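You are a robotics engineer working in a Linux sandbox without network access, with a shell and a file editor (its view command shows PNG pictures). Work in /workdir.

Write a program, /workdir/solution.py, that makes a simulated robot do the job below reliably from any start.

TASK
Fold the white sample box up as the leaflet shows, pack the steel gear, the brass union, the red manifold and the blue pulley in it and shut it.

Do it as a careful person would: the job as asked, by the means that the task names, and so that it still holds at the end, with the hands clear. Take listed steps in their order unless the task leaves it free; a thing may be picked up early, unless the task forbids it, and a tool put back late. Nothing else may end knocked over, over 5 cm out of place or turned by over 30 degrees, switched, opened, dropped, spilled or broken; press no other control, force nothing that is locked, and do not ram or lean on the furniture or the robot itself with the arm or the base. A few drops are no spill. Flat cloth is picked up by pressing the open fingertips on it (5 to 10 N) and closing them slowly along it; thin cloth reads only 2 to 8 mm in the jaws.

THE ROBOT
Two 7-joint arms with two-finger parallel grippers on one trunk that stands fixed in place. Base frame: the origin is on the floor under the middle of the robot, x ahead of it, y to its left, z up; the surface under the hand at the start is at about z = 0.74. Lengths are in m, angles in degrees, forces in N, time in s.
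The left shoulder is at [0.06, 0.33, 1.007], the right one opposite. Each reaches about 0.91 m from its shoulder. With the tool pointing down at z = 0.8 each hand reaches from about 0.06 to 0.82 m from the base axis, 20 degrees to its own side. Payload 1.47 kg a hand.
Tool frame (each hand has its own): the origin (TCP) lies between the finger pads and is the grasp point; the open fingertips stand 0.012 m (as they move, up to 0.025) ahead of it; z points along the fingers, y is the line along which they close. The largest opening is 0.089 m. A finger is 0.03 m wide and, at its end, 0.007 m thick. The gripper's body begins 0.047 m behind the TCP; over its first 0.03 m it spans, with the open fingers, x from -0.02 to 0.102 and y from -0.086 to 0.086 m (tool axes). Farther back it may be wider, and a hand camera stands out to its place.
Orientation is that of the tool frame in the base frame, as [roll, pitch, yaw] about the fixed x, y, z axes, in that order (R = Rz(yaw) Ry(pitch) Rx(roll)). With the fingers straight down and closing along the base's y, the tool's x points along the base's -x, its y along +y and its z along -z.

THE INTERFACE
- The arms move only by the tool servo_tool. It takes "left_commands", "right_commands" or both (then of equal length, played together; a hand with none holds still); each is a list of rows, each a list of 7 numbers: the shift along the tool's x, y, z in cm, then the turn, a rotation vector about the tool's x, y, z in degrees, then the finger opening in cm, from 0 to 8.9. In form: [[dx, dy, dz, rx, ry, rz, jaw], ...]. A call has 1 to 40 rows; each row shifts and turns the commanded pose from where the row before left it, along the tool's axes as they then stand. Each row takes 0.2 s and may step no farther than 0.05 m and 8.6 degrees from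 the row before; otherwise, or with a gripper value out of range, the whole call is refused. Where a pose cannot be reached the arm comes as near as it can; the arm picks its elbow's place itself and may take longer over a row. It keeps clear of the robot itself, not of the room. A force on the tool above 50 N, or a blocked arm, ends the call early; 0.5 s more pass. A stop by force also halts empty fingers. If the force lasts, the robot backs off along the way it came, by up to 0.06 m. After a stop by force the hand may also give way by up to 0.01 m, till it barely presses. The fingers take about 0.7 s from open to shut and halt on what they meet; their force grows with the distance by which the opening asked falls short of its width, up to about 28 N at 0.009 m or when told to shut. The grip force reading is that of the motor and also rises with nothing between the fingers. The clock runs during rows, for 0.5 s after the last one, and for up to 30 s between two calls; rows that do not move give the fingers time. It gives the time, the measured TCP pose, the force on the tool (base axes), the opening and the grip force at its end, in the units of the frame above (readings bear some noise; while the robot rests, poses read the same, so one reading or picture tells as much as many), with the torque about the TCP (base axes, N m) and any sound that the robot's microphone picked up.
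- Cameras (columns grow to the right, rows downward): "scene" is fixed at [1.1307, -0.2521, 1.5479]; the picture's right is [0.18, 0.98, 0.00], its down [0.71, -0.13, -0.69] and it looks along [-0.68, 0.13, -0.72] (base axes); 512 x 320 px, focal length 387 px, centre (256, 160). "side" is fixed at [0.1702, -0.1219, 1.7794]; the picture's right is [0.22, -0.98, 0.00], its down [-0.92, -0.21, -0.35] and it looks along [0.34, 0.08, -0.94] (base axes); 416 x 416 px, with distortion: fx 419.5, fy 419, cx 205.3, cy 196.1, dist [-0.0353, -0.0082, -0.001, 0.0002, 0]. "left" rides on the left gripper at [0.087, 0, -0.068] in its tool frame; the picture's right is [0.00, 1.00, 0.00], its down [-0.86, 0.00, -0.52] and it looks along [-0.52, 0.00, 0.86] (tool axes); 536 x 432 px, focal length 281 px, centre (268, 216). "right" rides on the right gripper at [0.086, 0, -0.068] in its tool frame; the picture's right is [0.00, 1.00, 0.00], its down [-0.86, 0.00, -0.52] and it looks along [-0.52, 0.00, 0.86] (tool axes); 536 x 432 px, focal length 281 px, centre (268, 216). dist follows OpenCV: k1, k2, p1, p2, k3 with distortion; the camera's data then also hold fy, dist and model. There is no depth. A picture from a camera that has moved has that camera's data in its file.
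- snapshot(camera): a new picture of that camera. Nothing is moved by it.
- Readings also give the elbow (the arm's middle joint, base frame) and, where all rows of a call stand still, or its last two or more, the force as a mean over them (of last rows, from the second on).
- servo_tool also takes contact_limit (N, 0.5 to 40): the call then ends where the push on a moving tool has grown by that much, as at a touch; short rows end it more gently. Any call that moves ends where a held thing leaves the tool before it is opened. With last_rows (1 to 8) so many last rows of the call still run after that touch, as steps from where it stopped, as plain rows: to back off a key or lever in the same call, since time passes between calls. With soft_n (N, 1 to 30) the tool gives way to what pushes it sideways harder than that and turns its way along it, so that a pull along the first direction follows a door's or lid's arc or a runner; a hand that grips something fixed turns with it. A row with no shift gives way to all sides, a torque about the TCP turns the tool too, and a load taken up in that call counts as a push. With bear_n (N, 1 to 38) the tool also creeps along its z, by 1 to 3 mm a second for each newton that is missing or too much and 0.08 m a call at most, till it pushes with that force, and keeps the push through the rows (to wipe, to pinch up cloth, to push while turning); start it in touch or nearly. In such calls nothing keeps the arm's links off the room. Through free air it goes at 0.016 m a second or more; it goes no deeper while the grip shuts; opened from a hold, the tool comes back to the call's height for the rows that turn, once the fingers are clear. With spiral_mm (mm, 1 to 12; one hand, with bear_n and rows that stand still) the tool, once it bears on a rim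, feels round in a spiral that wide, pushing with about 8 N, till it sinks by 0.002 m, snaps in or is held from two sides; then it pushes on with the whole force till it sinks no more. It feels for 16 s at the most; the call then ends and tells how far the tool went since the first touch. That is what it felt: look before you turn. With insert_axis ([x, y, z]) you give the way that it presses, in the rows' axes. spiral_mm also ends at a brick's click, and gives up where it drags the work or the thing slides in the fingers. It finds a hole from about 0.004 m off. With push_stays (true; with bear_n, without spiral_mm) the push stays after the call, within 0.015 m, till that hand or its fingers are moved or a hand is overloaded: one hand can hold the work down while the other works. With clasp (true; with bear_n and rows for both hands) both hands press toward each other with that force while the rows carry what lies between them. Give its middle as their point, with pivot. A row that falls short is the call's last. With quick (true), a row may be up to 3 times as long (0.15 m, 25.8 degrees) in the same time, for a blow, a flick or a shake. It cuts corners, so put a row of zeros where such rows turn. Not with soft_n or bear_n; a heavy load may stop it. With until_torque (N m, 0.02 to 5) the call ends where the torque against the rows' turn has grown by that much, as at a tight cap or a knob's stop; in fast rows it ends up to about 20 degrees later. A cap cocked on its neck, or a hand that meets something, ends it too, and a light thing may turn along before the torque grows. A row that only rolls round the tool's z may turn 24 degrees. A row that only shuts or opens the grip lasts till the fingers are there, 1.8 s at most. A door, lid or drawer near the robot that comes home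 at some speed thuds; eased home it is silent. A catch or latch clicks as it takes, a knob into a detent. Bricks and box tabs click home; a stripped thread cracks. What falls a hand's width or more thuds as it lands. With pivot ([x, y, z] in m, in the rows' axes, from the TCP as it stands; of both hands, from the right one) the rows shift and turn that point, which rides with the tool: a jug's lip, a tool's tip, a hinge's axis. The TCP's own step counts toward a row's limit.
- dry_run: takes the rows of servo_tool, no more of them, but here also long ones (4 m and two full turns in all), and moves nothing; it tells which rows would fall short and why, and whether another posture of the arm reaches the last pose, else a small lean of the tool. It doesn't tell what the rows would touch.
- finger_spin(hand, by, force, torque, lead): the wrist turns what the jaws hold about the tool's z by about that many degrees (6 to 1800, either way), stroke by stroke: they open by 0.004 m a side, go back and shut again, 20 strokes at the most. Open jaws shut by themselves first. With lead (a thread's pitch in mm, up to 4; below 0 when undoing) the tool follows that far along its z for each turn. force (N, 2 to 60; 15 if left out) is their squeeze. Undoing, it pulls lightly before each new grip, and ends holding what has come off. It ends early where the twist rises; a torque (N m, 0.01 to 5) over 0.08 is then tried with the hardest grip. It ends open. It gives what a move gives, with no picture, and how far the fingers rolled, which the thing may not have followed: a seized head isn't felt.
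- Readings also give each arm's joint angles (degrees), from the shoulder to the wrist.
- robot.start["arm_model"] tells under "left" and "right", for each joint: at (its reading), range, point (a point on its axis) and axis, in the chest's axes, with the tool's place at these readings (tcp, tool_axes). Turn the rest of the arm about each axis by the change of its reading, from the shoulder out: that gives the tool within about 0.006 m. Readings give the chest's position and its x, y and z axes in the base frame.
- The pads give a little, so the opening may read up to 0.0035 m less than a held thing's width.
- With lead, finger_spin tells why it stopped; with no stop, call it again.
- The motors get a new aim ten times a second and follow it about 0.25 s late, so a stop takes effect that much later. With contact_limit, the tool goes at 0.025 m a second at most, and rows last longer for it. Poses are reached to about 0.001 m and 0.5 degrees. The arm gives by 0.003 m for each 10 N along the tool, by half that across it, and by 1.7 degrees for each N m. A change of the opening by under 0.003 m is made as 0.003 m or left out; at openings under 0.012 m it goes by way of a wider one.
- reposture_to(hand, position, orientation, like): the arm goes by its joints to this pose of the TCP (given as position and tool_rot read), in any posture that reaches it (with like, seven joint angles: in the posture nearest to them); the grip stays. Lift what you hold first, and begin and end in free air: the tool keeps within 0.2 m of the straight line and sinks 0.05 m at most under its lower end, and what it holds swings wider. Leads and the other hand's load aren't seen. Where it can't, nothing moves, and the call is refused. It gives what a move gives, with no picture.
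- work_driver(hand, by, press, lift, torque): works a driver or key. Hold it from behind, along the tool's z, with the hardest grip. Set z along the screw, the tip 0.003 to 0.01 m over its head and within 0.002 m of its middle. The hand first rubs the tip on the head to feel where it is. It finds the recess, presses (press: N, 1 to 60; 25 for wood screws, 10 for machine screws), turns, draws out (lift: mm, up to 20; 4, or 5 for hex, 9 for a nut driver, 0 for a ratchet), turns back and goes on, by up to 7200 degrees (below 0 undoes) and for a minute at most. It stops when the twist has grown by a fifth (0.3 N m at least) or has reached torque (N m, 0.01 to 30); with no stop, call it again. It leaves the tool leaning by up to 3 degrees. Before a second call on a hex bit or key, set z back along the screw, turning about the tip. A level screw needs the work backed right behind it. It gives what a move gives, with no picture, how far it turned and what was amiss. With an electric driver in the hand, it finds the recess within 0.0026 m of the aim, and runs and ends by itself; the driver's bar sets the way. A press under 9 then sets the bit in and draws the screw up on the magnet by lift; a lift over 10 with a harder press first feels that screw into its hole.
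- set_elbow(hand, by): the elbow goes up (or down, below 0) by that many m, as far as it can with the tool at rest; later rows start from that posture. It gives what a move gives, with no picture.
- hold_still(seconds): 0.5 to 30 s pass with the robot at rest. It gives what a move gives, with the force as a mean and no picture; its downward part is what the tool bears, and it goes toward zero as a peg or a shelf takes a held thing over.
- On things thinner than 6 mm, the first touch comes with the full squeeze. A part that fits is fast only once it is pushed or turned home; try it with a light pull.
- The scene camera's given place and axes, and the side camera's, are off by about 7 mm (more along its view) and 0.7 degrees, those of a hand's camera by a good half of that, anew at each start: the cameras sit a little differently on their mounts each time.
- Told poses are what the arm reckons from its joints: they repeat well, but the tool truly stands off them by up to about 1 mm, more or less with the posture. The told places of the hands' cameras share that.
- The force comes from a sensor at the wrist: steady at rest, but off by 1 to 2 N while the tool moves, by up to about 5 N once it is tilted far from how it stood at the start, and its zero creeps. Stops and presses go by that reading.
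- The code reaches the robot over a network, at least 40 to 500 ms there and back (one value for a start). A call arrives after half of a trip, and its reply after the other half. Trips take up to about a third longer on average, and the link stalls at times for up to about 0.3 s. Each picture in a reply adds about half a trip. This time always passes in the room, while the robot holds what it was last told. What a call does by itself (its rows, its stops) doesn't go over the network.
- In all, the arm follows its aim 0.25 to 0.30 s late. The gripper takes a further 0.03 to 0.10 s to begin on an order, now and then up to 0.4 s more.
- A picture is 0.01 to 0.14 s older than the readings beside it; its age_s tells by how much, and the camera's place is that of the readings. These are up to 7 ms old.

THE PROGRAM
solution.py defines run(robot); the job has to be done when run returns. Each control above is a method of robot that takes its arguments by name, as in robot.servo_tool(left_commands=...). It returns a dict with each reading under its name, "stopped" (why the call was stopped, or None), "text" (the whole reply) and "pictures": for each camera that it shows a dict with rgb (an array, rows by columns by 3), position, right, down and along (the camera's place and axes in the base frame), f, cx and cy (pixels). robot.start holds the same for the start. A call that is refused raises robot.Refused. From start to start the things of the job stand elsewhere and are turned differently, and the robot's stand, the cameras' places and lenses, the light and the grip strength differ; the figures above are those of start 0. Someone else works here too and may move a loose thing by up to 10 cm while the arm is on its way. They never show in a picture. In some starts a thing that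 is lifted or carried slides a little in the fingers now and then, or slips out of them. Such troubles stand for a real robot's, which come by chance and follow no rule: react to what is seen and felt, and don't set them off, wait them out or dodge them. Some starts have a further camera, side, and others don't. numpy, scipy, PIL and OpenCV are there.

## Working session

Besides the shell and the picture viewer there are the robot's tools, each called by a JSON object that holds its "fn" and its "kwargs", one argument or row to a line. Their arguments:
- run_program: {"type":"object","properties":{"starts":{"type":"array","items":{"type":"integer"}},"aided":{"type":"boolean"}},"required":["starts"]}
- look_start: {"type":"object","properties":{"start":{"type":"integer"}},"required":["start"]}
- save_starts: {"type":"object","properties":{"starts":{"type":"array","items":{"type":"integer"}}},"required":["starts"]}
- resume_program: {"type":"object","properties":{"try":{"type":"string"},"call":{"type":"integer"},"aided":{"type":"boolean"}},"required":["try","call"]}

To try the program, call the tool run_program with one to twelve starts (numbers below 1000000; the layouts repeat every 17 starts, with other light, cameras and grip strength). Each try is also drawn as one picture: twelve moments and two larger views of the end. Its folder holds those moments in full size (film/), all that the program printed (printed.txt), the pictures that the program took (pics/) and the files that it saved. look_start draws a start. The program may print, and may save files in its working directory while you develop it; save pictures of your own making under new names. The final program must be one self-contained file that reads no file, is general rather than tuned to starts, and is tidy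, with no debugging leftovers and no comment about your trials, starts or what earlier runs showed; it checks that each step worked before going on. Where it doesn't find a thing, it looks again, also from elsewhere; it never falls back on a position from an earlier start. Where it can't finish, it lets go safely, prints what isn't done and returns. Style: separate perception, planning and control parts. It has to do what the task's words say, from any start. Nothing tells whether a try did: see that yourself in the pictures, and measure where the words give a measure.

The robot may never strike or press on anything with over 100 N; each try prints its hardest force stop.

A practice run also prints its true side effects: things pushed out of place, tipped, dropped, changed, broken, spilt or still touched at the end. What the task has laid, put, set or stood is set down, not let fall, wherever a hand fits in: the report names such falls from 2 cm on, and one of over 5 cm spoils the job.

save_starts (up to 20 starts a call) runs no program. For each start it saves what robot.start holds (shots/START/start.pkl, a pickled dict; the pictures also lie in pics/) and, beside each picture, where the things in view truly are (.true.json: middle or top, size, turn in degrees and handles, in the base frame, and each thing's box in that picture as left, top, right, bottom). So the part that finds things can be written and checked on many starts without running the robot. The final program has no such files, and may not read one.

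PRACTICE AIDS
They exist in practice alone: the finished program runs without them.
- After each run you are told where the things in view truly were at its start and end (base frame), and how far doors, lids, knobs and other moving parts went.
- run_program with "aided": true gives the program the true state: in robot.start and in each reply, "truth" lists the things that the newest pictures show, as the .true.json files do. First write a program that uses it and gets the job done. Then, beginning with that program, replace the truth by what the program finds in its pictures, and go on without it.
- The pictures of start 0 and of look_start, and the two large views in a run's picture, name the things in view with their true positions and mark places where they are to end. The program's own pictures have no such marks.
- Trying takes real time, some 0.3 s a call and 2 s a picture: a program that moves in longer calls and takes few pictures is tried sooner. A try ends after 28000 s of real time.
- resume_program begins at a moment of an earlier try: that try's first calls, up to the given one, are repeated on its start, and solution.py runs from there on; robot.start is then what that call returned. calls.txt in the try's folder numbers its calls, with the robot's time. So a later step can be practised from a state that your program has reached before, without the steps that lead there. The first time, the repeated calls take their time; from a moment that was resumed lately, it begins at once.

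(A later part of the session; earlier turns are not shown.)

View /workdir/tmp/m.png

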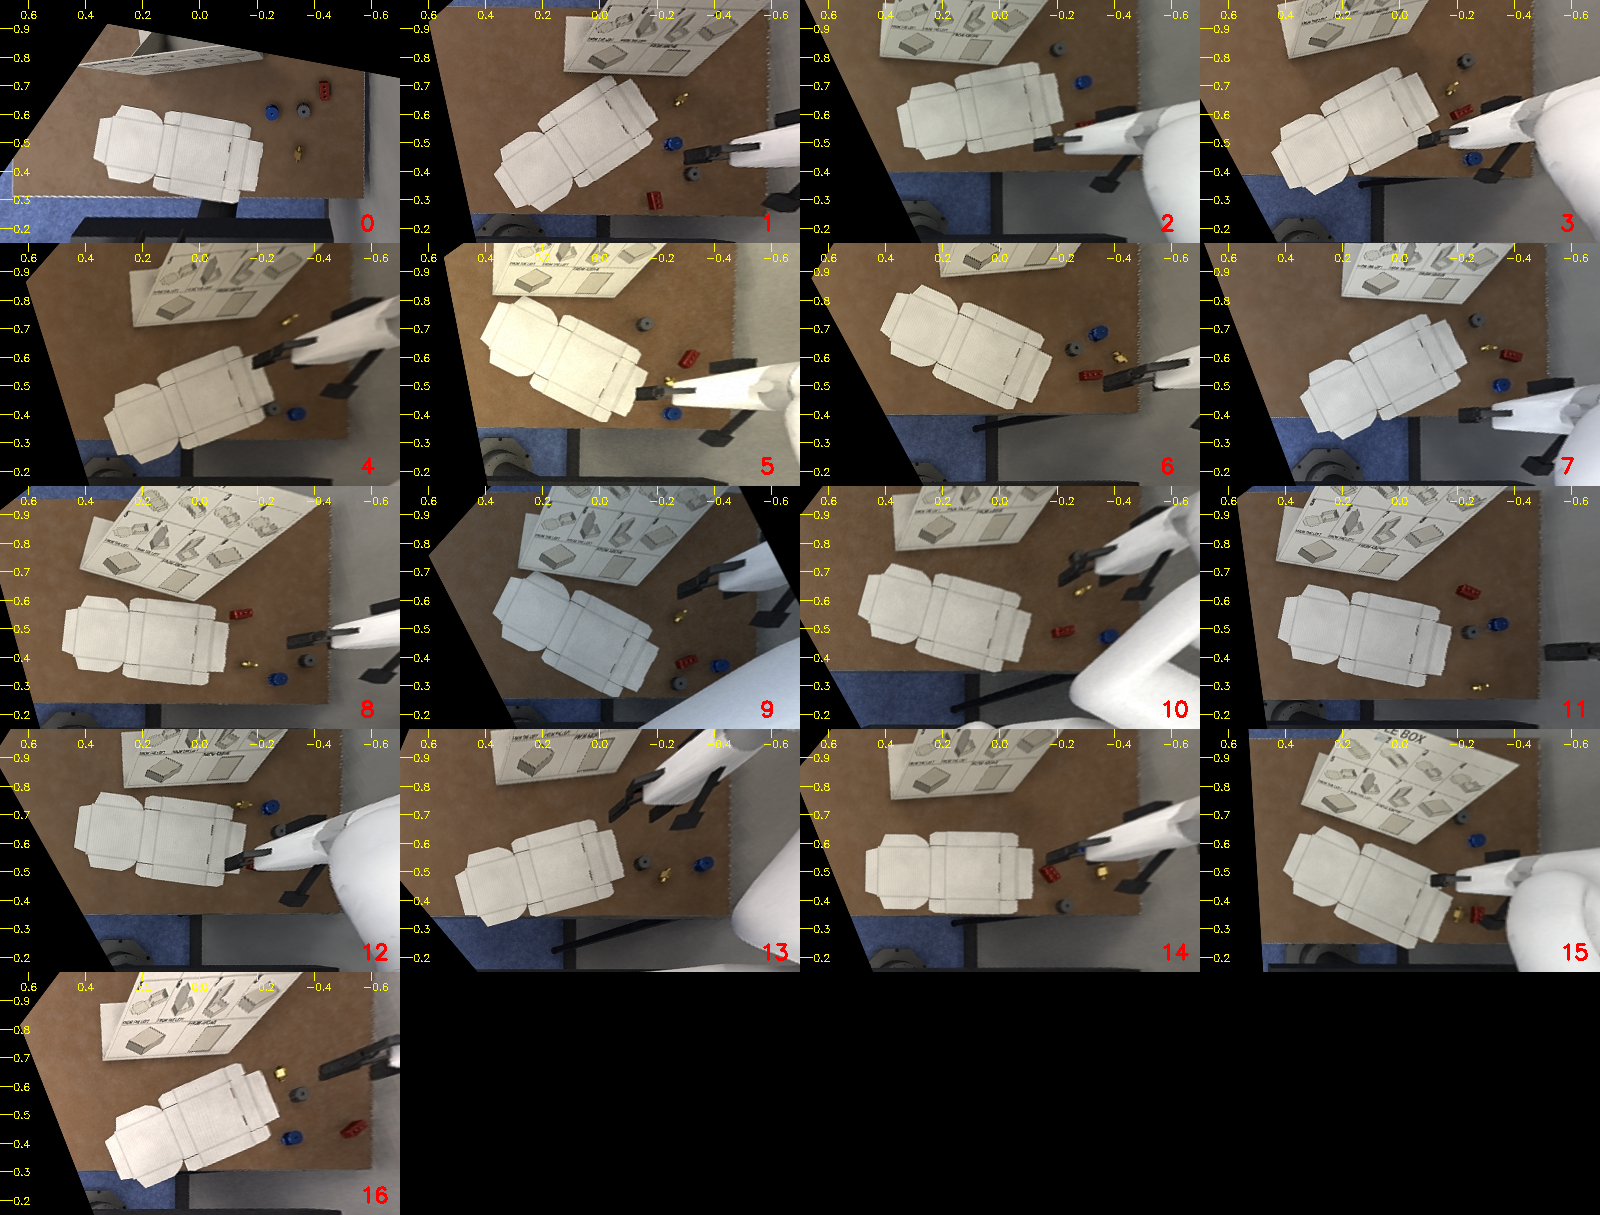

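```bash
cd /workdir; ls; cat lib1.py
```

```text
exp.py
lib0.py
lib1.py
old
pics
runs
shots
solution.py
start0
steps1.py
tmp
tools
import numpy as np, cv2, pickle
from scipy.spatial.transform import Rotation as Rot, Slerp
np.set_printoptions(precision=4,suppress=True,linewidth=200)
HANDS=('left','right')
def rot_of(r): return Rot.from_euler('xyz', r, degrees=True).as_matrix()
def rpy_of(R): return [float(x) for x in Rot.from_matrix(R).as_euler('xyz', degrees=True)]
def rv(axis, deg):
    a=np.array(axis,float); return Rot.from_rotvec(a/np.linalg.norm(a)*np.radians(deg)).as_matrix()
X,Y,Z=np.eye(3)
V=lambda *a:np.array(a,float)
sin=lambda a:np.sin(np.radians(a)); cos=lambda a:np.cos(np.radians(a))
def down(heading): return rv(Z,heading)@rv(X,180)
def lean(heading,toward,tilt): return rv([-sin(toward),cos(toward),0],tilt)@down(heading)
def tipz(w): return 0.0591+0.055*np.sqrt(1-((w/2-0.009)/0.055)**2)+0.061-0.15
class Bot:
    def __init__(s,robot):
        s.r=robot; s.last=robot.start
        s.jaw={h:min(0.089,s.last[h+'_width']) for h in HANDS}
        s.cmd={h:s.pose(h) for h in HANDS}
        s.frame()
    def truth(s):
        s.seen=dict(getattr(s,'seen',{}),**{t['name'].replace('white sample box ',''):t for t in s.last['truth']})
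        return {t['name'].replace('white sample box ',''):t for t in s.last['truth']}
    def frame(s):
        T=s.truth(); b=T['white sample box']; c=np.array(b['centre']); a=b['yaw']
        ref={'back wall':(0,0.0967),'front wall':(0,-0.0967),'right side':(0.0915,0),'left side':(-0.0915,0)}
        A=[np.zeros(2)];B=[c[:2]]
        for n,q in ref.items():
            if n in T: A.append(q);B.append(T[n]['pivot'][:2])
        A=np.array(A);B=np.array(B);a0=A-A.mean(0);b0=B-B.mean(0)
        if len(A)>3:
            a=0.5*a+0.5*np.degrees(np.arctan2((a0[:,0]*b0[:,1]-a0[:,1]*b0[:,0]).sum(),(a0*b0).sum()))
        s.B=rv(Z,a); s.c=np.r_[B.mean(0)-s.B[:2,:2]@A.mean(0),0.74]; s.yaw=a
    def W(s,p): return s.c+s.B@np.array(p,float)
    def T(s,p,R,jaw=0.0,at=(0,0,0)):
        """pose with the tool point 'at' (from the middle of the tips) at box point p"""
        R=s.B@R
        return (s.W(p)-R@(np.array(at,float)+[0,0,tipz(jaw)]),R,jaw)
    def pose(s,h): return np.array(s.last[h+'_position']),rot_of(s.last[h+'_tool_rot'])
    def tip(s,h,at=(0,0,0)):
        p,R=s.pose(h); return s.B.T@(p+R@(np.array(at,float)+[0,0,tipz(s.last[h+'_width'])])-s.c)
    def go(s,step=0.03,turn=7,settle=0,**kw):
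        goals={h:kw.pop(h) for h in HANDS if h in kw}
        goals={h:(g if isinstance(g,list) else [g]) for h,g in goals.items()}
        K=max(len(g) for g in goals.values()); rows={h:[] for h in goals}
        for k in range(K):
            n=1
            for h,g in goals.items():
                p,R,j=g[min(k,len(g)-1)]; p0,R0=s.cmd[h]
                n=max(n,int(np.ceil(np.linalg.norm(p-p0)/step)),int(np.ceil(np.degrees(Rot.from_matrix(R0.T@R).magnitude())/turn)))
            for h,g in goals.items():
                p,R,j=g[min(k,len(g)-1)]; p0,R0=s.cmd[h]
                dr=Rot.from_matrix(R0.T@R).as_rotvec(); Rc=R0
                for i in range(n):
                    rows[h].append([float(x) for x in [*(Rc.T@(p-p0)/n*100),*np.degrees(dr/n),100*(s.jaw[h]+(j-s.jaw[h])*(i+1)/n)]])
                    Rc=Rc@Rot.from_rotvec(dr/n).as_matrix()
                s.cmd[h]=(p,R); s.jaw[h]=j
        for h in rows: rows[h]+=[[0,0,0,0,0,0,100*s.jaw[h]]]*settle
        N=len(next(iter(rows.values())))
        for i in range(0,N,40):
            s.last=s.r.servo_tool(**{h+'_commands':r[i:i+40] for h,r in rows.items()},**kw)
            if s.last['stopped']: break
        if s.last['stopped'] or 'bear_n' in kw or 'soft_n' in kw:
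            for h in goals: s.cmd[h]=s.pose(h)
        return s.last
    def rel(s,h,d,**kw):
        p,R=s.cmd[h]; return s.go(**{h:(p+s.B@np.array(d,float),R,s.jaw[h])},**kw)
    def axis(s,h,d): return [float(x) for x in s.cmd[h][1].T@s.B@np.array(d,float)]
    def press(s,h,f=15):
        return s.rel(h,[0,0,0],settle=6,bear_n=f,insert_axis=s.axis(h,-Z),push_stays=True)
    def rep(s,h,g,like=None):
        kw={} if like is None else dict(like=like)
        s.last=s.r.reposture_to(hand=h,position=[float(x) for x in g[0]],orientation=rpy_of(g[1]),**kw); s.cmd[h]=g[:2]; return s.last
    def grip(s,h,w):
        s.jaw[h]=w; return s.rel(h,[0,0,0])
    def snap(s,*cams):
        for c in cams: r=s.r.snapshot(camera=c)
        s.last=dict(s.last,truth=r.get('truth'))
        return r['pictures'][c]
    def show(s,tag,hs=HANDS,only=None):
        if tag.startswith('  ') and getattr(s,'quiet',0): return
        r=s.last; T=s.truth(); b=T.get('white sample box',{})
        ab=lambda n:''.join(w[0] for w in n.split()).upper()+('f' if 'flap' in n else '')
        print(tag,'t',r['time'],*[f"|{h[0]} {(s.tip(h)*1000).round(1)} F{(s.B.T@r[h+'_ft_force']).round(1)} w{r[h+'_width']*1000:.0f}" for h in hs],'|',b.get('centre'),b.get('yaw'),b.get('tilt'),' '.join(f"{ab(n)}{'=' if n in T else '~'}{t['now']:.0f}" for n,t in sorted(s.seen.items()) if abs(t.get('now',0))>0.5 and ab(n) not in getattr(s,'hide',())),'STOP '+r['stopped'][:70] if r['stopped'] else '',*[l for l in r['text'].split('\n') if any(w in l for w in ('sound','heard','short','click','micro','thud'))],*[(k,v) for k,v in r.items() if not k.startswith(('left','right','chest')) and k not in ('stopped','text','time','truth','pictures','arm_model','taken')])
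    def F(s,h): return s.B.T@np.array(s.last[h+'_ft_force'])
    def bear(s,n=3,**want):
        """position-based force setting: want = force on the tool, box frame"""
        for k in range(n):
            g={}
            for h,f in want.items():
                e=s.F(h)-np.array(f,float); p,R=s.cmd[h]
                g[h]=(p+s.B@np.clip(e*V(0.00055,0.00055,0.0004),-0.008,0.008),R,s.jaw[h])
            s.go(**g,settle=1)
```

```bash
cd /workdir; cat steps1.py
```

```text
def drag(b,goal,yaw):
    T=b.T; J=0.089
    spots={'right':(V(0,-0.02,0),down(-90)),'left':(V(0,0.24,0),down(90))}
    b.rep('right',T(spots['right'][0]+[0,-0.2,0.2],spots['right'][1],J),like=[30,0,0,100,0,90,120])
    b.rep('left',T(spots['left'][0]+[0,0,0.2],spots['left'][1],J),like=[10,0,0,100,0,90,100])
    b.go(**{h:[T(p+[0,0,0.1],R,J),T(p+[0,0,0.012],R,J)] for h,(p,R) in spots.items()})
    for h in HANDS: b.rel(h,[0,0,-0.02],contact_limit=3)
    b.bear(n=2,left=(0,0,9),right=(0,0,9))
    loc={h:(b.B.T@(b.cmd[h][0]-b.c),b.B.T@b.cmd[h][1]) for h in HANDS}
    path={h:[] for h in HANDS}
    for t in np.linspace(0,1.15,6)[1:]:
        B=rv(Z,b.yaw+(yaw-b.yaw)*t); c=b.c+(V(*goal,0.74)-b.c)*t
        for h in HANDS: path[h].append((c+B@loc[h][0],B@loc[h][1],J))
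    b.go(**path,step=0.006,turn=2)
    b.go(**{h:(b.cmd[h][0]+[0,0,0.08],b.cmd[h][1],J) for h in HANDS}); b.frame(); b.show('dragged')

def hold(b,h,f=34,bias=(0,0,0)):
    b.rel(h,[0,0,-0.02],contact_limit=3); b.touch=b.cmd[h]
    b.bear(n=2,**{h:(0,0,f)})
    b.bear(n=2,**{h:V(0,0,f)-bias})
    c=b.cmd[h]; b.press(h,f); b.cmd[h]=c
def unhold(b,h,up=0.09):
    b.bear(n=1,**{h:(0,0,b.F(h)[2])})
    p,R=b.touch; q=b.pose(h)[0]
    b.go(**{h:[(q+[0,0,0.002],R,b.jaw[h]),(q+[0,0,up],R,b.jaw[h])]}); b.cmd[h]=b.pose(h)
def az(o): return np.degrees(np.arctan2(o[1],o[0]))
def pad(heading,o,tilt,J):
    """orientation leaning toward o, and the inner face of the finger on the o side"""
    R=lean(heading,az(o),tilt); return R,J,(0,np.sign(R[:,1]@o)*J/2,0)
def pry(b,h,heading,H,o,L,push=17,angles=(8,18,32,46,58),J=0.05,gap=0.009):
    T=b.T; G=pad(heading,o,8,J); A=G[2]
    p=H+o*(L+gap); p[2]=0.008
    b.go(**{h:T(p,*G)})
    b.rel(h,[0,0,-0.012],contact_limit=2)
    z=b.tip(h,A)[2]; H=V(H[0],H[1],z)
    b.go(**{h:T(H+o*(L-0.004),*G)},step=0.004,settle=1); b.show('  edge',[h])
    for k in range(4):
        f=b.F(h); e=push-f@o
        if abs(e)<1.5: break
        b.rel(h,-o*np.clip(e*0.0008,-0.003,0.007)+Z*np.clip(f[2]+0.5,-2,5)*0.0004,step=0.004,settle=1); b.show('  load',[h])
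    t0=b.tip(h,A); H=H+o*((t0-H)@o-L)+np.cross(o,Z)*((t0-H)@np.cross(o,Z))
    p,R=b.cmd[h]; c0=b.B.T@(p+R@(V(*A)+[0,0,tipz(J)])-b.c)
    pre=L-(c0-H)@o; rest=c0-H-o*((c0-H)@o)
    for a in angles:
        b.go(**{h:T(H+rest+(L-pre)*(o*cos(a)+Z*sin(a)),*G)},step=0.004,settle=1)
        t=b.tip(h,A)-H; t-=np.cross(o,Z)*(t@np.cross(o,Z)); along=b.F(h)@t/np.linalg.norm(t)
        b.show('  pry %d pre %.1f along %.1f tilt %.1f'%(a,pre*1000,along,np.degrees(np.arcsin(-(b.B.T@b.pose(h)[1])[:,2]@o))),[h])
        if along<3: print('slipped'); break
        pre+=np.clip((push-along)*0.0007,-0.003,0.008)
    p=b.tip(h,A)
    b.go(**{h:[T(p+[0,0,0.012],*G),T(p+[0,0,0.02]+0.01*o,*G)]})
def side(b,s):
    T=b.T; H=V(s*0.0915,0,0.0015); o=V(s,0,0); L=0.051
    RH=lean(90,90+20*s,25); G=pad(-90,o,3,0.05); hx=-0.03*s
    b.go(left=T([hx,0.14,0.1],RH),right=T([s*0.152,-0.14,0.1],*G))
    b.go(left=T([hx,0.03,0.1],RH),right=T([s*0.152,0.02,0.1],*G))
    b.go(left=T([hx,0.03,0.015],RH),right=T([s*0.152,0.02,0.008],*G))
    hold(b,'left',34,7*o); b.show('press')
    pry(b,'right',-90,H+[0,0.02,0],o,L); b.show('pried')
    G=pad(-90,o,12,0.025); G5=pad(-90,o,12,0.05); H=H+[0,-0.03,0]
    def tip(a,r=0.04):
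        u=o*cos(a)+Z*sin(a); n=-o*sin(a)+Z*cos(a)
        if a<80: return H+L*u-0.0015*n+0.010*G[0][:,2]
        return H+r*u-0.0015*n
    b.go(right=[T([s*0.155,H[1],0.06],*G5),T([s*0.152,H[1],0.003],*G5)]); b.show('behind')
    b.go(right=[T(tip(a)-0.003*o,*G5) for a in (15,25,35,50,65)]+[T(tip(a),*G) for a in (80,90,100,110,120)]+[T(tip(a,0.044),*G) for a in (130,141,152,162)],settle=1,step=0.01); b.show('over',['right'])
    for k in range(8):
        t=b.tip('right',G[2])-H; a=np.degrees(np.arctan2(t[2],t@o))+np.degrees(0.0015/0.044); f=b.F('right')
        print('a %.1f r %.1f'%(a,np.hypot(t[2],t@o)*1000))
        if a>156 or np.linalg.norm(f)>32: break
        b.rel('right',0.0025*(-o*sin(a)+Z*cos(a)),settle=3); b.show('over',['right'])
    b.last=b.r.hold_still(seconds=10); b.show('held',['right'])
    b.go(right=[T(tip(a),*G) for a in (150,130,115,100,88)]+[T(tip(88)+[0,0,0.04],*G)]); b.show('free')
    unhold(b,'left')
    b.go(left=T([hx,0.14,0.1],RH),right=T([s*0.09,-0.14,0.1],*G)); b.frame(); b.show('away')

def ear(b,h,sx,sy,tops=(160,)):
    """sweep one ear with shut fingers"""
    T=b.T; z=0.016; H=V(sx*0.092,sy*0.0932,z); R=down(90*sy)
    def at(a,gap=0.0):
        u=V(-sx*sin(a),sy*cos(a),0); n=V(sx*cos(a),sy*sin(a),0)
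        sup=0.0015+abs(n[0])*(0.0125 if a<90 else 0.011)+abs(n[1])*0.015
        r=0.044 if a<40 or a>130 else 0.038
        return T(H+r*u+n*(sup+gap),R,0.0)
    p=at(-45,0.012)
    b.go(**{h:[(p[0]+[0,0,0.07],*p[1:]),p]})
    a0=-45
    for top in tops:
        b.go(**{h:[at(a) for a in list(range(a0,top,15))+[top]]},step=0.01,settle=1); b.show('  ear %d'%top,[h])
        a0=top-85
        b.go(**{h:[at(a) for a in range(top,a0-1,-17)]},step=0.01,settle=1); b.show('  back',[h])
    b.rel(h,[0,0,0.07]); b.show('  up',[h])
def ears(b,sy,tops):
    T=b.T; h,g=('right','left') if sy<0 else ('left','right')
    RH=lean(-90*sy,-90*sy,22)
    b.go(**{g:T([0,-sy*0.04,0.1],RH),h:T([0.14,sy*0.12,0.1],down(90*sy))})
    b.go(**{g:T([0,-sy*0.04,0.015],RH)}); hold(b,g,15)
    for sx in (1,-1): ear(b,h,sx,sy,tops)
    unhold(b,g)
    b.go(**{g:T([0,-sy*0.14,0.1],RH),h:T([0,sy*0.14,0.1],down(90*sy))}); b.frame()

def U(a): return V(0,-cos(a),sin(a))
def N(a): return V(0,sin(a),cos(a))
H1=V(0,-0.0965,0.0015)
def edge(a,roll): return H1+0.0545*U(a)+0.052*U(a+roll)
def tongue_up(b):
    T=b.T
    o=-Y; H=V(0,-0.151,0.0015); RH=lean(90,90,22); G=pad(0,o,5.5,0.05)
    b.go(left=T([0,0.05,0.1],RH),right=T([0,-0.21,0.1],*G))
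    b.go(left=T([0,0.05,0.015],RH),right=T([0,-0.212,0.012],*G)); hold(b,'left',34,5*o); b.show('held')
    pry(b,'right',0,H,o,0.052,push=14,angles=(8,18,32,46,56)); b.show('pried')
    G=pad(0,o,20,0.05)
    b.go(right=[T([0,-0.213,0.06],*G),T([0,-0.213,0.0035],*G)])
    g=[]
    for a in (0,8,18,30,45,60,72):
        G=pad(0,o,20-max(0,a-40)*0.5,0.05)
        g.append(T(edge(a,26)+0.014*G[0][:,2]-0.0015*N(a+26),*G))
    b.go(right=g,step=0.006,settle=1); b.show('raise',['right'])
    b.go(right=[T(edge(45,20)+0.012*G[0][:,2],*G),T(edge(45,20)+[0,-0.005,0.025],*G)]); b.show('free',['right'])
def roll(b):
    T=b.T; R=down(0); S=lambda t:b.show(t,['right'])
    b.go(right=[T([0,-0.205,0.11],R),T([0,-0.205,0.045],R)])
    b.go(right=[T(edge(a,30)+[0,-0.014,-0.022],R) for a in (40,55)],step=0.01)
    def tip(a,roll,r=0.032): return H1+0.0545*U(a)+r*U(a+roll)-0.0015*N(a+roll)
    for a,roll in ((75,35),(90,35),(92,45),(92,60),(92,75),(92,90)):
        b.go(right=T(tip(a,roll),R,0,(0,-0.006,0)),step=0.01,settle=1); S('roll %d %d'%(a,roll))

def pinch(b):
    T=b.T; R=down(0); S=lambda t:b.show(t,['right'])
    H3=V(0,-0.0898,0.0526)
    def G(a,r,back=-0.0985):
        p=H3+r*V(0,cos(a),-sin(a))+0.0015*V(0,sin(a),cos(a)); J=p[1]-back
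        return T(p,R,J,(0,-J/2,0))
    b.go(right=G(-12,0.032,-0.108),step=0.003,settle=2); S('open')
    for a in (5,20,35,50,60):
        b.go(right=G(a,0.036,-0.103 if a<10 else -0.0985),step=0.004,settle=1); S('down %d'%a)
    z=b.tip('right')[2]
    for J in (0.022,0.017,0.013,0.009,0.0):
        z+=np.clip(b.F('right')[2]+1,-2,6)*0.0004
        b.go(right=T([0,-0.098+max(J,0.009)/2,z],R,J),step=0.002,settle=2); S('shut %d f %.0f'%(J*1000,b.last['right_finger_force']))
    b.go(right=T([0,-0.0932,z],R,0.04),settle=2); S('opened')
    b.rel('right',[0,0,0.08]); unhold(b,'left'); S('up')

def overfold(b,h,heading,H,o,L,top=156,wait=10,r0=None):
    T=b.T; G=pad(heading,o,12,0.025); G5=pad(heading,o,12,0.05); r1=L-0.011; r2=L-0.007
    def tip(a,r=r1):
        u=o*cos(a)+Z*sin(a); n=-o*sin(a)+Z*cos(a)
        if a<80: return H+L*u-0.0015*n+0.010*G[0][:,2]
        return H+r*u-0.0015*n
    p=H+o*(L+0.011)
    b.go(**{h:[T([p[0],p[1],0.06],*G5),T([p[0],p[1],0.003],*G5)]}); b.show('behind',[h])
    b.go(**{h:[T(tip(a)-0.003*o,*G5) for a in (15,25,35,50,65)]+[T(tip(a),*G) for a in (80,90,100,110,120)]+[T(tip(a,r2),*G) for a in (130,141,152,min(162,top+4))]},settle=1,step=0.01); b.show('over',[h])
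    for k in range(8):
        t=b.tip(h,G[2])-H; a=np.degrees(np.arctan2(t[2],t@o))+np.degrees(0.0015/r2); f=b.F(h)
        print('a %.1f r %.1f'%(a,np.hypot(t[2],t@o)*1000))
        if a>top or np.linalg.norm(f)>32: break
        b.rel(h,0.0025*(-o*sin(a)+Z*cos(a)),settle=3); b.show('over',[h])
    if wait: b.last=b.r.hold_still(seconds=wait); b.show('held',[h])
    b.go(**{h:[T(tip(a),*G) for a in (150,130,115,100,88)]+[T(tip(88)+[0,0,0.04],*G)]}); b.show('free',[h])
def wing(b,s,top):
    T=b.T; H=V(s*0.087,0.25,0.0015); o=V(s,0,0); L=0.043
    RH=lean(90+90*s,-90-20*s,25); G=pad(90,o,8,0.05); hx=-0.03*s
    b.go(right=T([hx,0.10,0.12],RH),left=T([s*0.14,0.39,0.1],*G))
    b.go(right=T([hx,0.215,0.1],RH),left=T([s*0.14,0.25,0.1],*G))
    b.go(right=T([hx,0.215,0.015],RH),left=T([s*0.139,0.25,0.008],*G))
    hold(b,'right',34,7*o); b.show('press')
    pry(b,'left',90,H,o,L); b.show('pried')
    overfold(b,'left',90,H+[0,0.03,0],o,L,top)
    unhold(b,'right')
    b.go(right=T([hx,0.10,0.12],RH),left=T([s*0.09,0.39,0.1],*pad(90,o,12,0.025))); b.frame(); b.show('away')
def flap(b,top):
    T=b.T; H=V(0,0.3304,0.0015); o=Y; L=0.044
    RH=lean(0,-90,25); G=pad(0,o,8,0.05)
    b.go(right=T([0,0.10,0.12],RH),left=T([0,0.39,0.1],*G))
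    b.go(right=T([0,0.215,0.1],RH))
    b.go(right=T([0,0.215,0.015],RH),left=T([0,0.384,0.008],*G))
    hold(b,'right',34,7*o); b.show('press')
    pry(b,'left',0,H,o,L); b.show('pried')
    overfold(b,'left',0,H,o,L,top)
    unhold(b,'right')
    b.go(right=T([0,0.10,0.12],RH),left=T([0,0.39,0.1],*pad(0,o,12,0.025))); b.frame(); b.show('away')

def pack(b,only=None):
    T=b.T
    spots={'steel gear':(0.036,0.032,0.047),'blue pulley':(-0.036,0.032,0.045),'red manifold':(0.036,-0.04,0.03),'brass union':(-0.036,-0.04,0.025)}
    for n,(x,y,w) in spots.items():
        if only and n not in only: continue
        t=b.seen[n]; c=V(*t['centre'][:2],0.74); hd=t['yaw'] if w<0.04 else 0
        if t['size'][0]<t['size'][1]: hd+=90
        J=w+0.025; R=down(hd); P=lambda z,j:(c+Z*(z+tipz(w)),R,j)
        b.go(right=[P(0.1,J),P(0.003,J)]); b.grip('right',w-0.01); b.go(right=P(0.09,w-0.01),settle=3); b.show(n,['right'])
        b.go(right=[T([x,y,0.09],down(0),w)[:2]+(w-0.01,),T([x,y,0.015],down(0),w)[:2]+(w-0.01,)])
        b.rel('right',[0,0,-0.015],contact_limit=3); b.show('set',['right'])
        b.grip('right',w+0.008); b.rel('right',[0,0,0.09])
def u(a): return V(0,cos(a),sin(a))
def nrm(a): return V(0,sin(a),-cos(a))
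HB=V(0,0.0967,0.0015)
def lid_up(b,f=97):
    T=b.T; RH=lean(-90,-90,15); S=lambda t:b.show(t,['left'])
    def G(a,J,depth=0.018,pull=0.0):
        return T(HB+(0.2337+pull)*u(a)+depth*u(a+f),lean(0,-90,a+f-90),J)
    b.go(right=[T([0,-0.093,0.1],RH),T([0,-0.093,0.062],RH)],left=[G(0,0.03,0.08),G(0,0.03)])
    hold(b,'right',15); b.show('held')
    b.go(left=G(0,0.0),settle=3); S('pinched')
    for a in (5,15,30,45,55):
        b.go(left=G(a,0,pull=0.001),step=0.015,settle=1); S('lift %d'%a)
    b.go(left=[G(a,0) for a in (45,35,28)],step=0.015,settle=1); S('lower')
    b.go(left=[G(28,0.03),G(28,0.03,0.08)]); S('free')
def lid_push(b):
    T=b.T; A=(-0.015,0,0); R=lean(90,90,25); S=lambda t:b.show(t,['left'])
    def G(a,l,r,gap=0):
        p=HB+0.0507*u(a)+r*u(a+l)+(0.0015+gap)*nrm(a+l)
        return T(p+(0.025*R[:,2] if a+l<60 else 0),R,0,A)
    b.go(left=[T([0,0.3,0.25],R,0,A),T([0,0.37,0.2],R,0,A),T([0,0.345,0.02],R,0,A)])
    for a,l,r in ((10,0,.183),(15,4,.183),(20,8,.183),(28,12,.183),(36,14,.183),(44,15,.18),(54,15,.16),(64,15,.15),(74,15,.14),(84,15,.135),(90,20,.13),(90,32,.13)):
        b.go(left=G(a,l,r),step=0.015,settle=1); S('push %d %d'%(a,l))
    b.snap('scene')
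    unhold(b,'right',0.02); b.rel('right',[0,-0.08,0.02]); b.frame()
    for a,l,r in ((90,40,.13),(90,48,.13),(90,56,.13),(90,64,.13),(90,72,.13)):
        b.go(left=G(a,l,r),step=0.01,settle=1); S('push %d %d'%(a,l))
    b.snap('scene','right')
    for a,l,r in ((90,76,.13),(90,80,.13),(90,84,.13),(90,88,.13),(90,90,.13),(90,92,.13)):
        b.go(left=G(a,l,r),step=0.005,settle=1); S('push %d %d'%(a,l))
        if b.F('left')[2]>15: break
    b.snap('scene','right')
    b.last=b.r.hold_still(seconds=10)
    for k in range(4): b.rel('left',[0,0,0.015],settle=1); S('up')

def halffold(b,h,heading,H,o,L,top=105):
    T=b.T; G=pad(heading,o,12,0.05); r1=L-0.011
    def tip(a,r=r1):
        u=o*cos(a)+Z*sin(a); n=-o*sin(a)+Z*cos(a)
        if a<80: return H+L*u-0.0015*n+0.010*G[0][:,2]
        return H+r*u-0.0015*n
    p=H+o*(L+0.011)
    b.go(**{h:[T([p[0],p[1],0.06],*G),T([p[0],p[1],0.003],*G)]}); b.show('behind',[h])
    b.go(**{h:[T(tip(a)-0.003*o,*G) for a in (15,25,35,50,65)]+[T(tip(a),*G) for a in (80,90,100,top)]},settle=2,step=0.01); b.show('over',[h])
    b.go(**{h:[T(tip(a),*G) for a in (90,70,50)]+[T(tip(45)+[0,0,0.05],*G)]}); b.show('free',[h])

def lid_up(b,f=60):
    T=b.T; RH=lean(-90,-90,15); S=lambda t:b.show(t,['left'])
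    def G(a,J,depth=0.021,pull=0.0):
        return T(HB+(0.2337+pull)*u(a)+depth*u(a+f),lean(0,-90,a+f-90),J)
    b.go(right=[T([0,-0.093,0.1],RH),T([0,-0.093,0.062],RH)],left=[G(0,0.03,0.08,0.003),G(0,0.028,pull=0.003)])
    hold(b,'right',15); b.show('held')
    b.go(left=G(0,0.0),settle=3); S('pinched')
    for a in (5,15,30,45,60):
        b.go(left=G(a,0,pull=0.002),step=0.015,settle=1); S('lift %d'%a)
    b.go(left=[G(a,0) for a in (45,35,25)],step=0.015,settle=1); S('lower')
    b.go(left=[G(22,0.04),G(22,0.04,0.08)]); S('free')
def shut(b):
    T=b.T; A=(-0.015,0,0); R=lean(90,90,25); RR=lean(-90,-90,15); S=lambda t:b.show(t,['left'])
    def G(a,l,r,gap=0):
        p=HB+0.0507*u(a)+r*u(a+l)+(0.0015+gap)*nrm(a+l)
        return T(p+(0.025*R[:,2] if a+l<60 else 0),R,0,A)
    b.go(left=[T([0,0.39,0.2],R,0,A),T([0,0.365,0.02],R,0,A)])
    b.go(left=[G(*k) for k in ((10,0,.183),(15,4,.183),(20,8,.183),(28,12,.183),(36,14,.183),(44,15,.18))],step=0.015,settle=1); S('push')
    b.go(left=[G(*k) for k in ((54,15,.16),(64,15,.15),(74,15,.14),(84,15,.135),(90,20,.13),(90,32,.13))],step=0.015,settle=1); S('push')
    unhold(b,'right',0.02); b.go(right=T([0,-0.14,0.087],RR,0,A)); b.frame()
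    b.go(left=[G(90,l,0.13) for l in (40,48,56,62,66)],step=0.01,settle=1); S('push')
    b.snap('scene','right'); S=b.show
    for f in (50,60,70,80,90,100):
        p=HB+0.0507*Z+0.183*u(158)+0.044*u(158+f)+0.0015*nrm(158+f)
        b.go(right=T(p+0.012*RR[:,2],RR,0,A),step=0.005,settle=1); S('flap %d'%f)
    b.go(right=T([0,-0.0835,0.066],RR,0,A),step=0.005,settle=1); S('flap')
    for l in (70,73,76,79):
        b.go(left=G(90,l,0.13),step=0.005,settle=1); S('push %d'%l)
    b.go(right=T([0,-0.14,0.08],RR,0,A)); S('away'); S=lambda t:b.show(t,['left'])
    for l in (82,84,86,88,90,91,92,93,94):
        b.go(left=G(90,l,0.13),step=0.005,settle=1); S('push %d'%l)
        if b.F('left')[2]>10: break
    b.rel('left',[0,0,0.015],settle=1); S('up')
    b.rel('left',[0,0.05,0.1],settle=1); S('up')
    for k in range(3): b.last=b.r.hold_still(seconds=20); S('wait')
    b.snap('scene','right')
```

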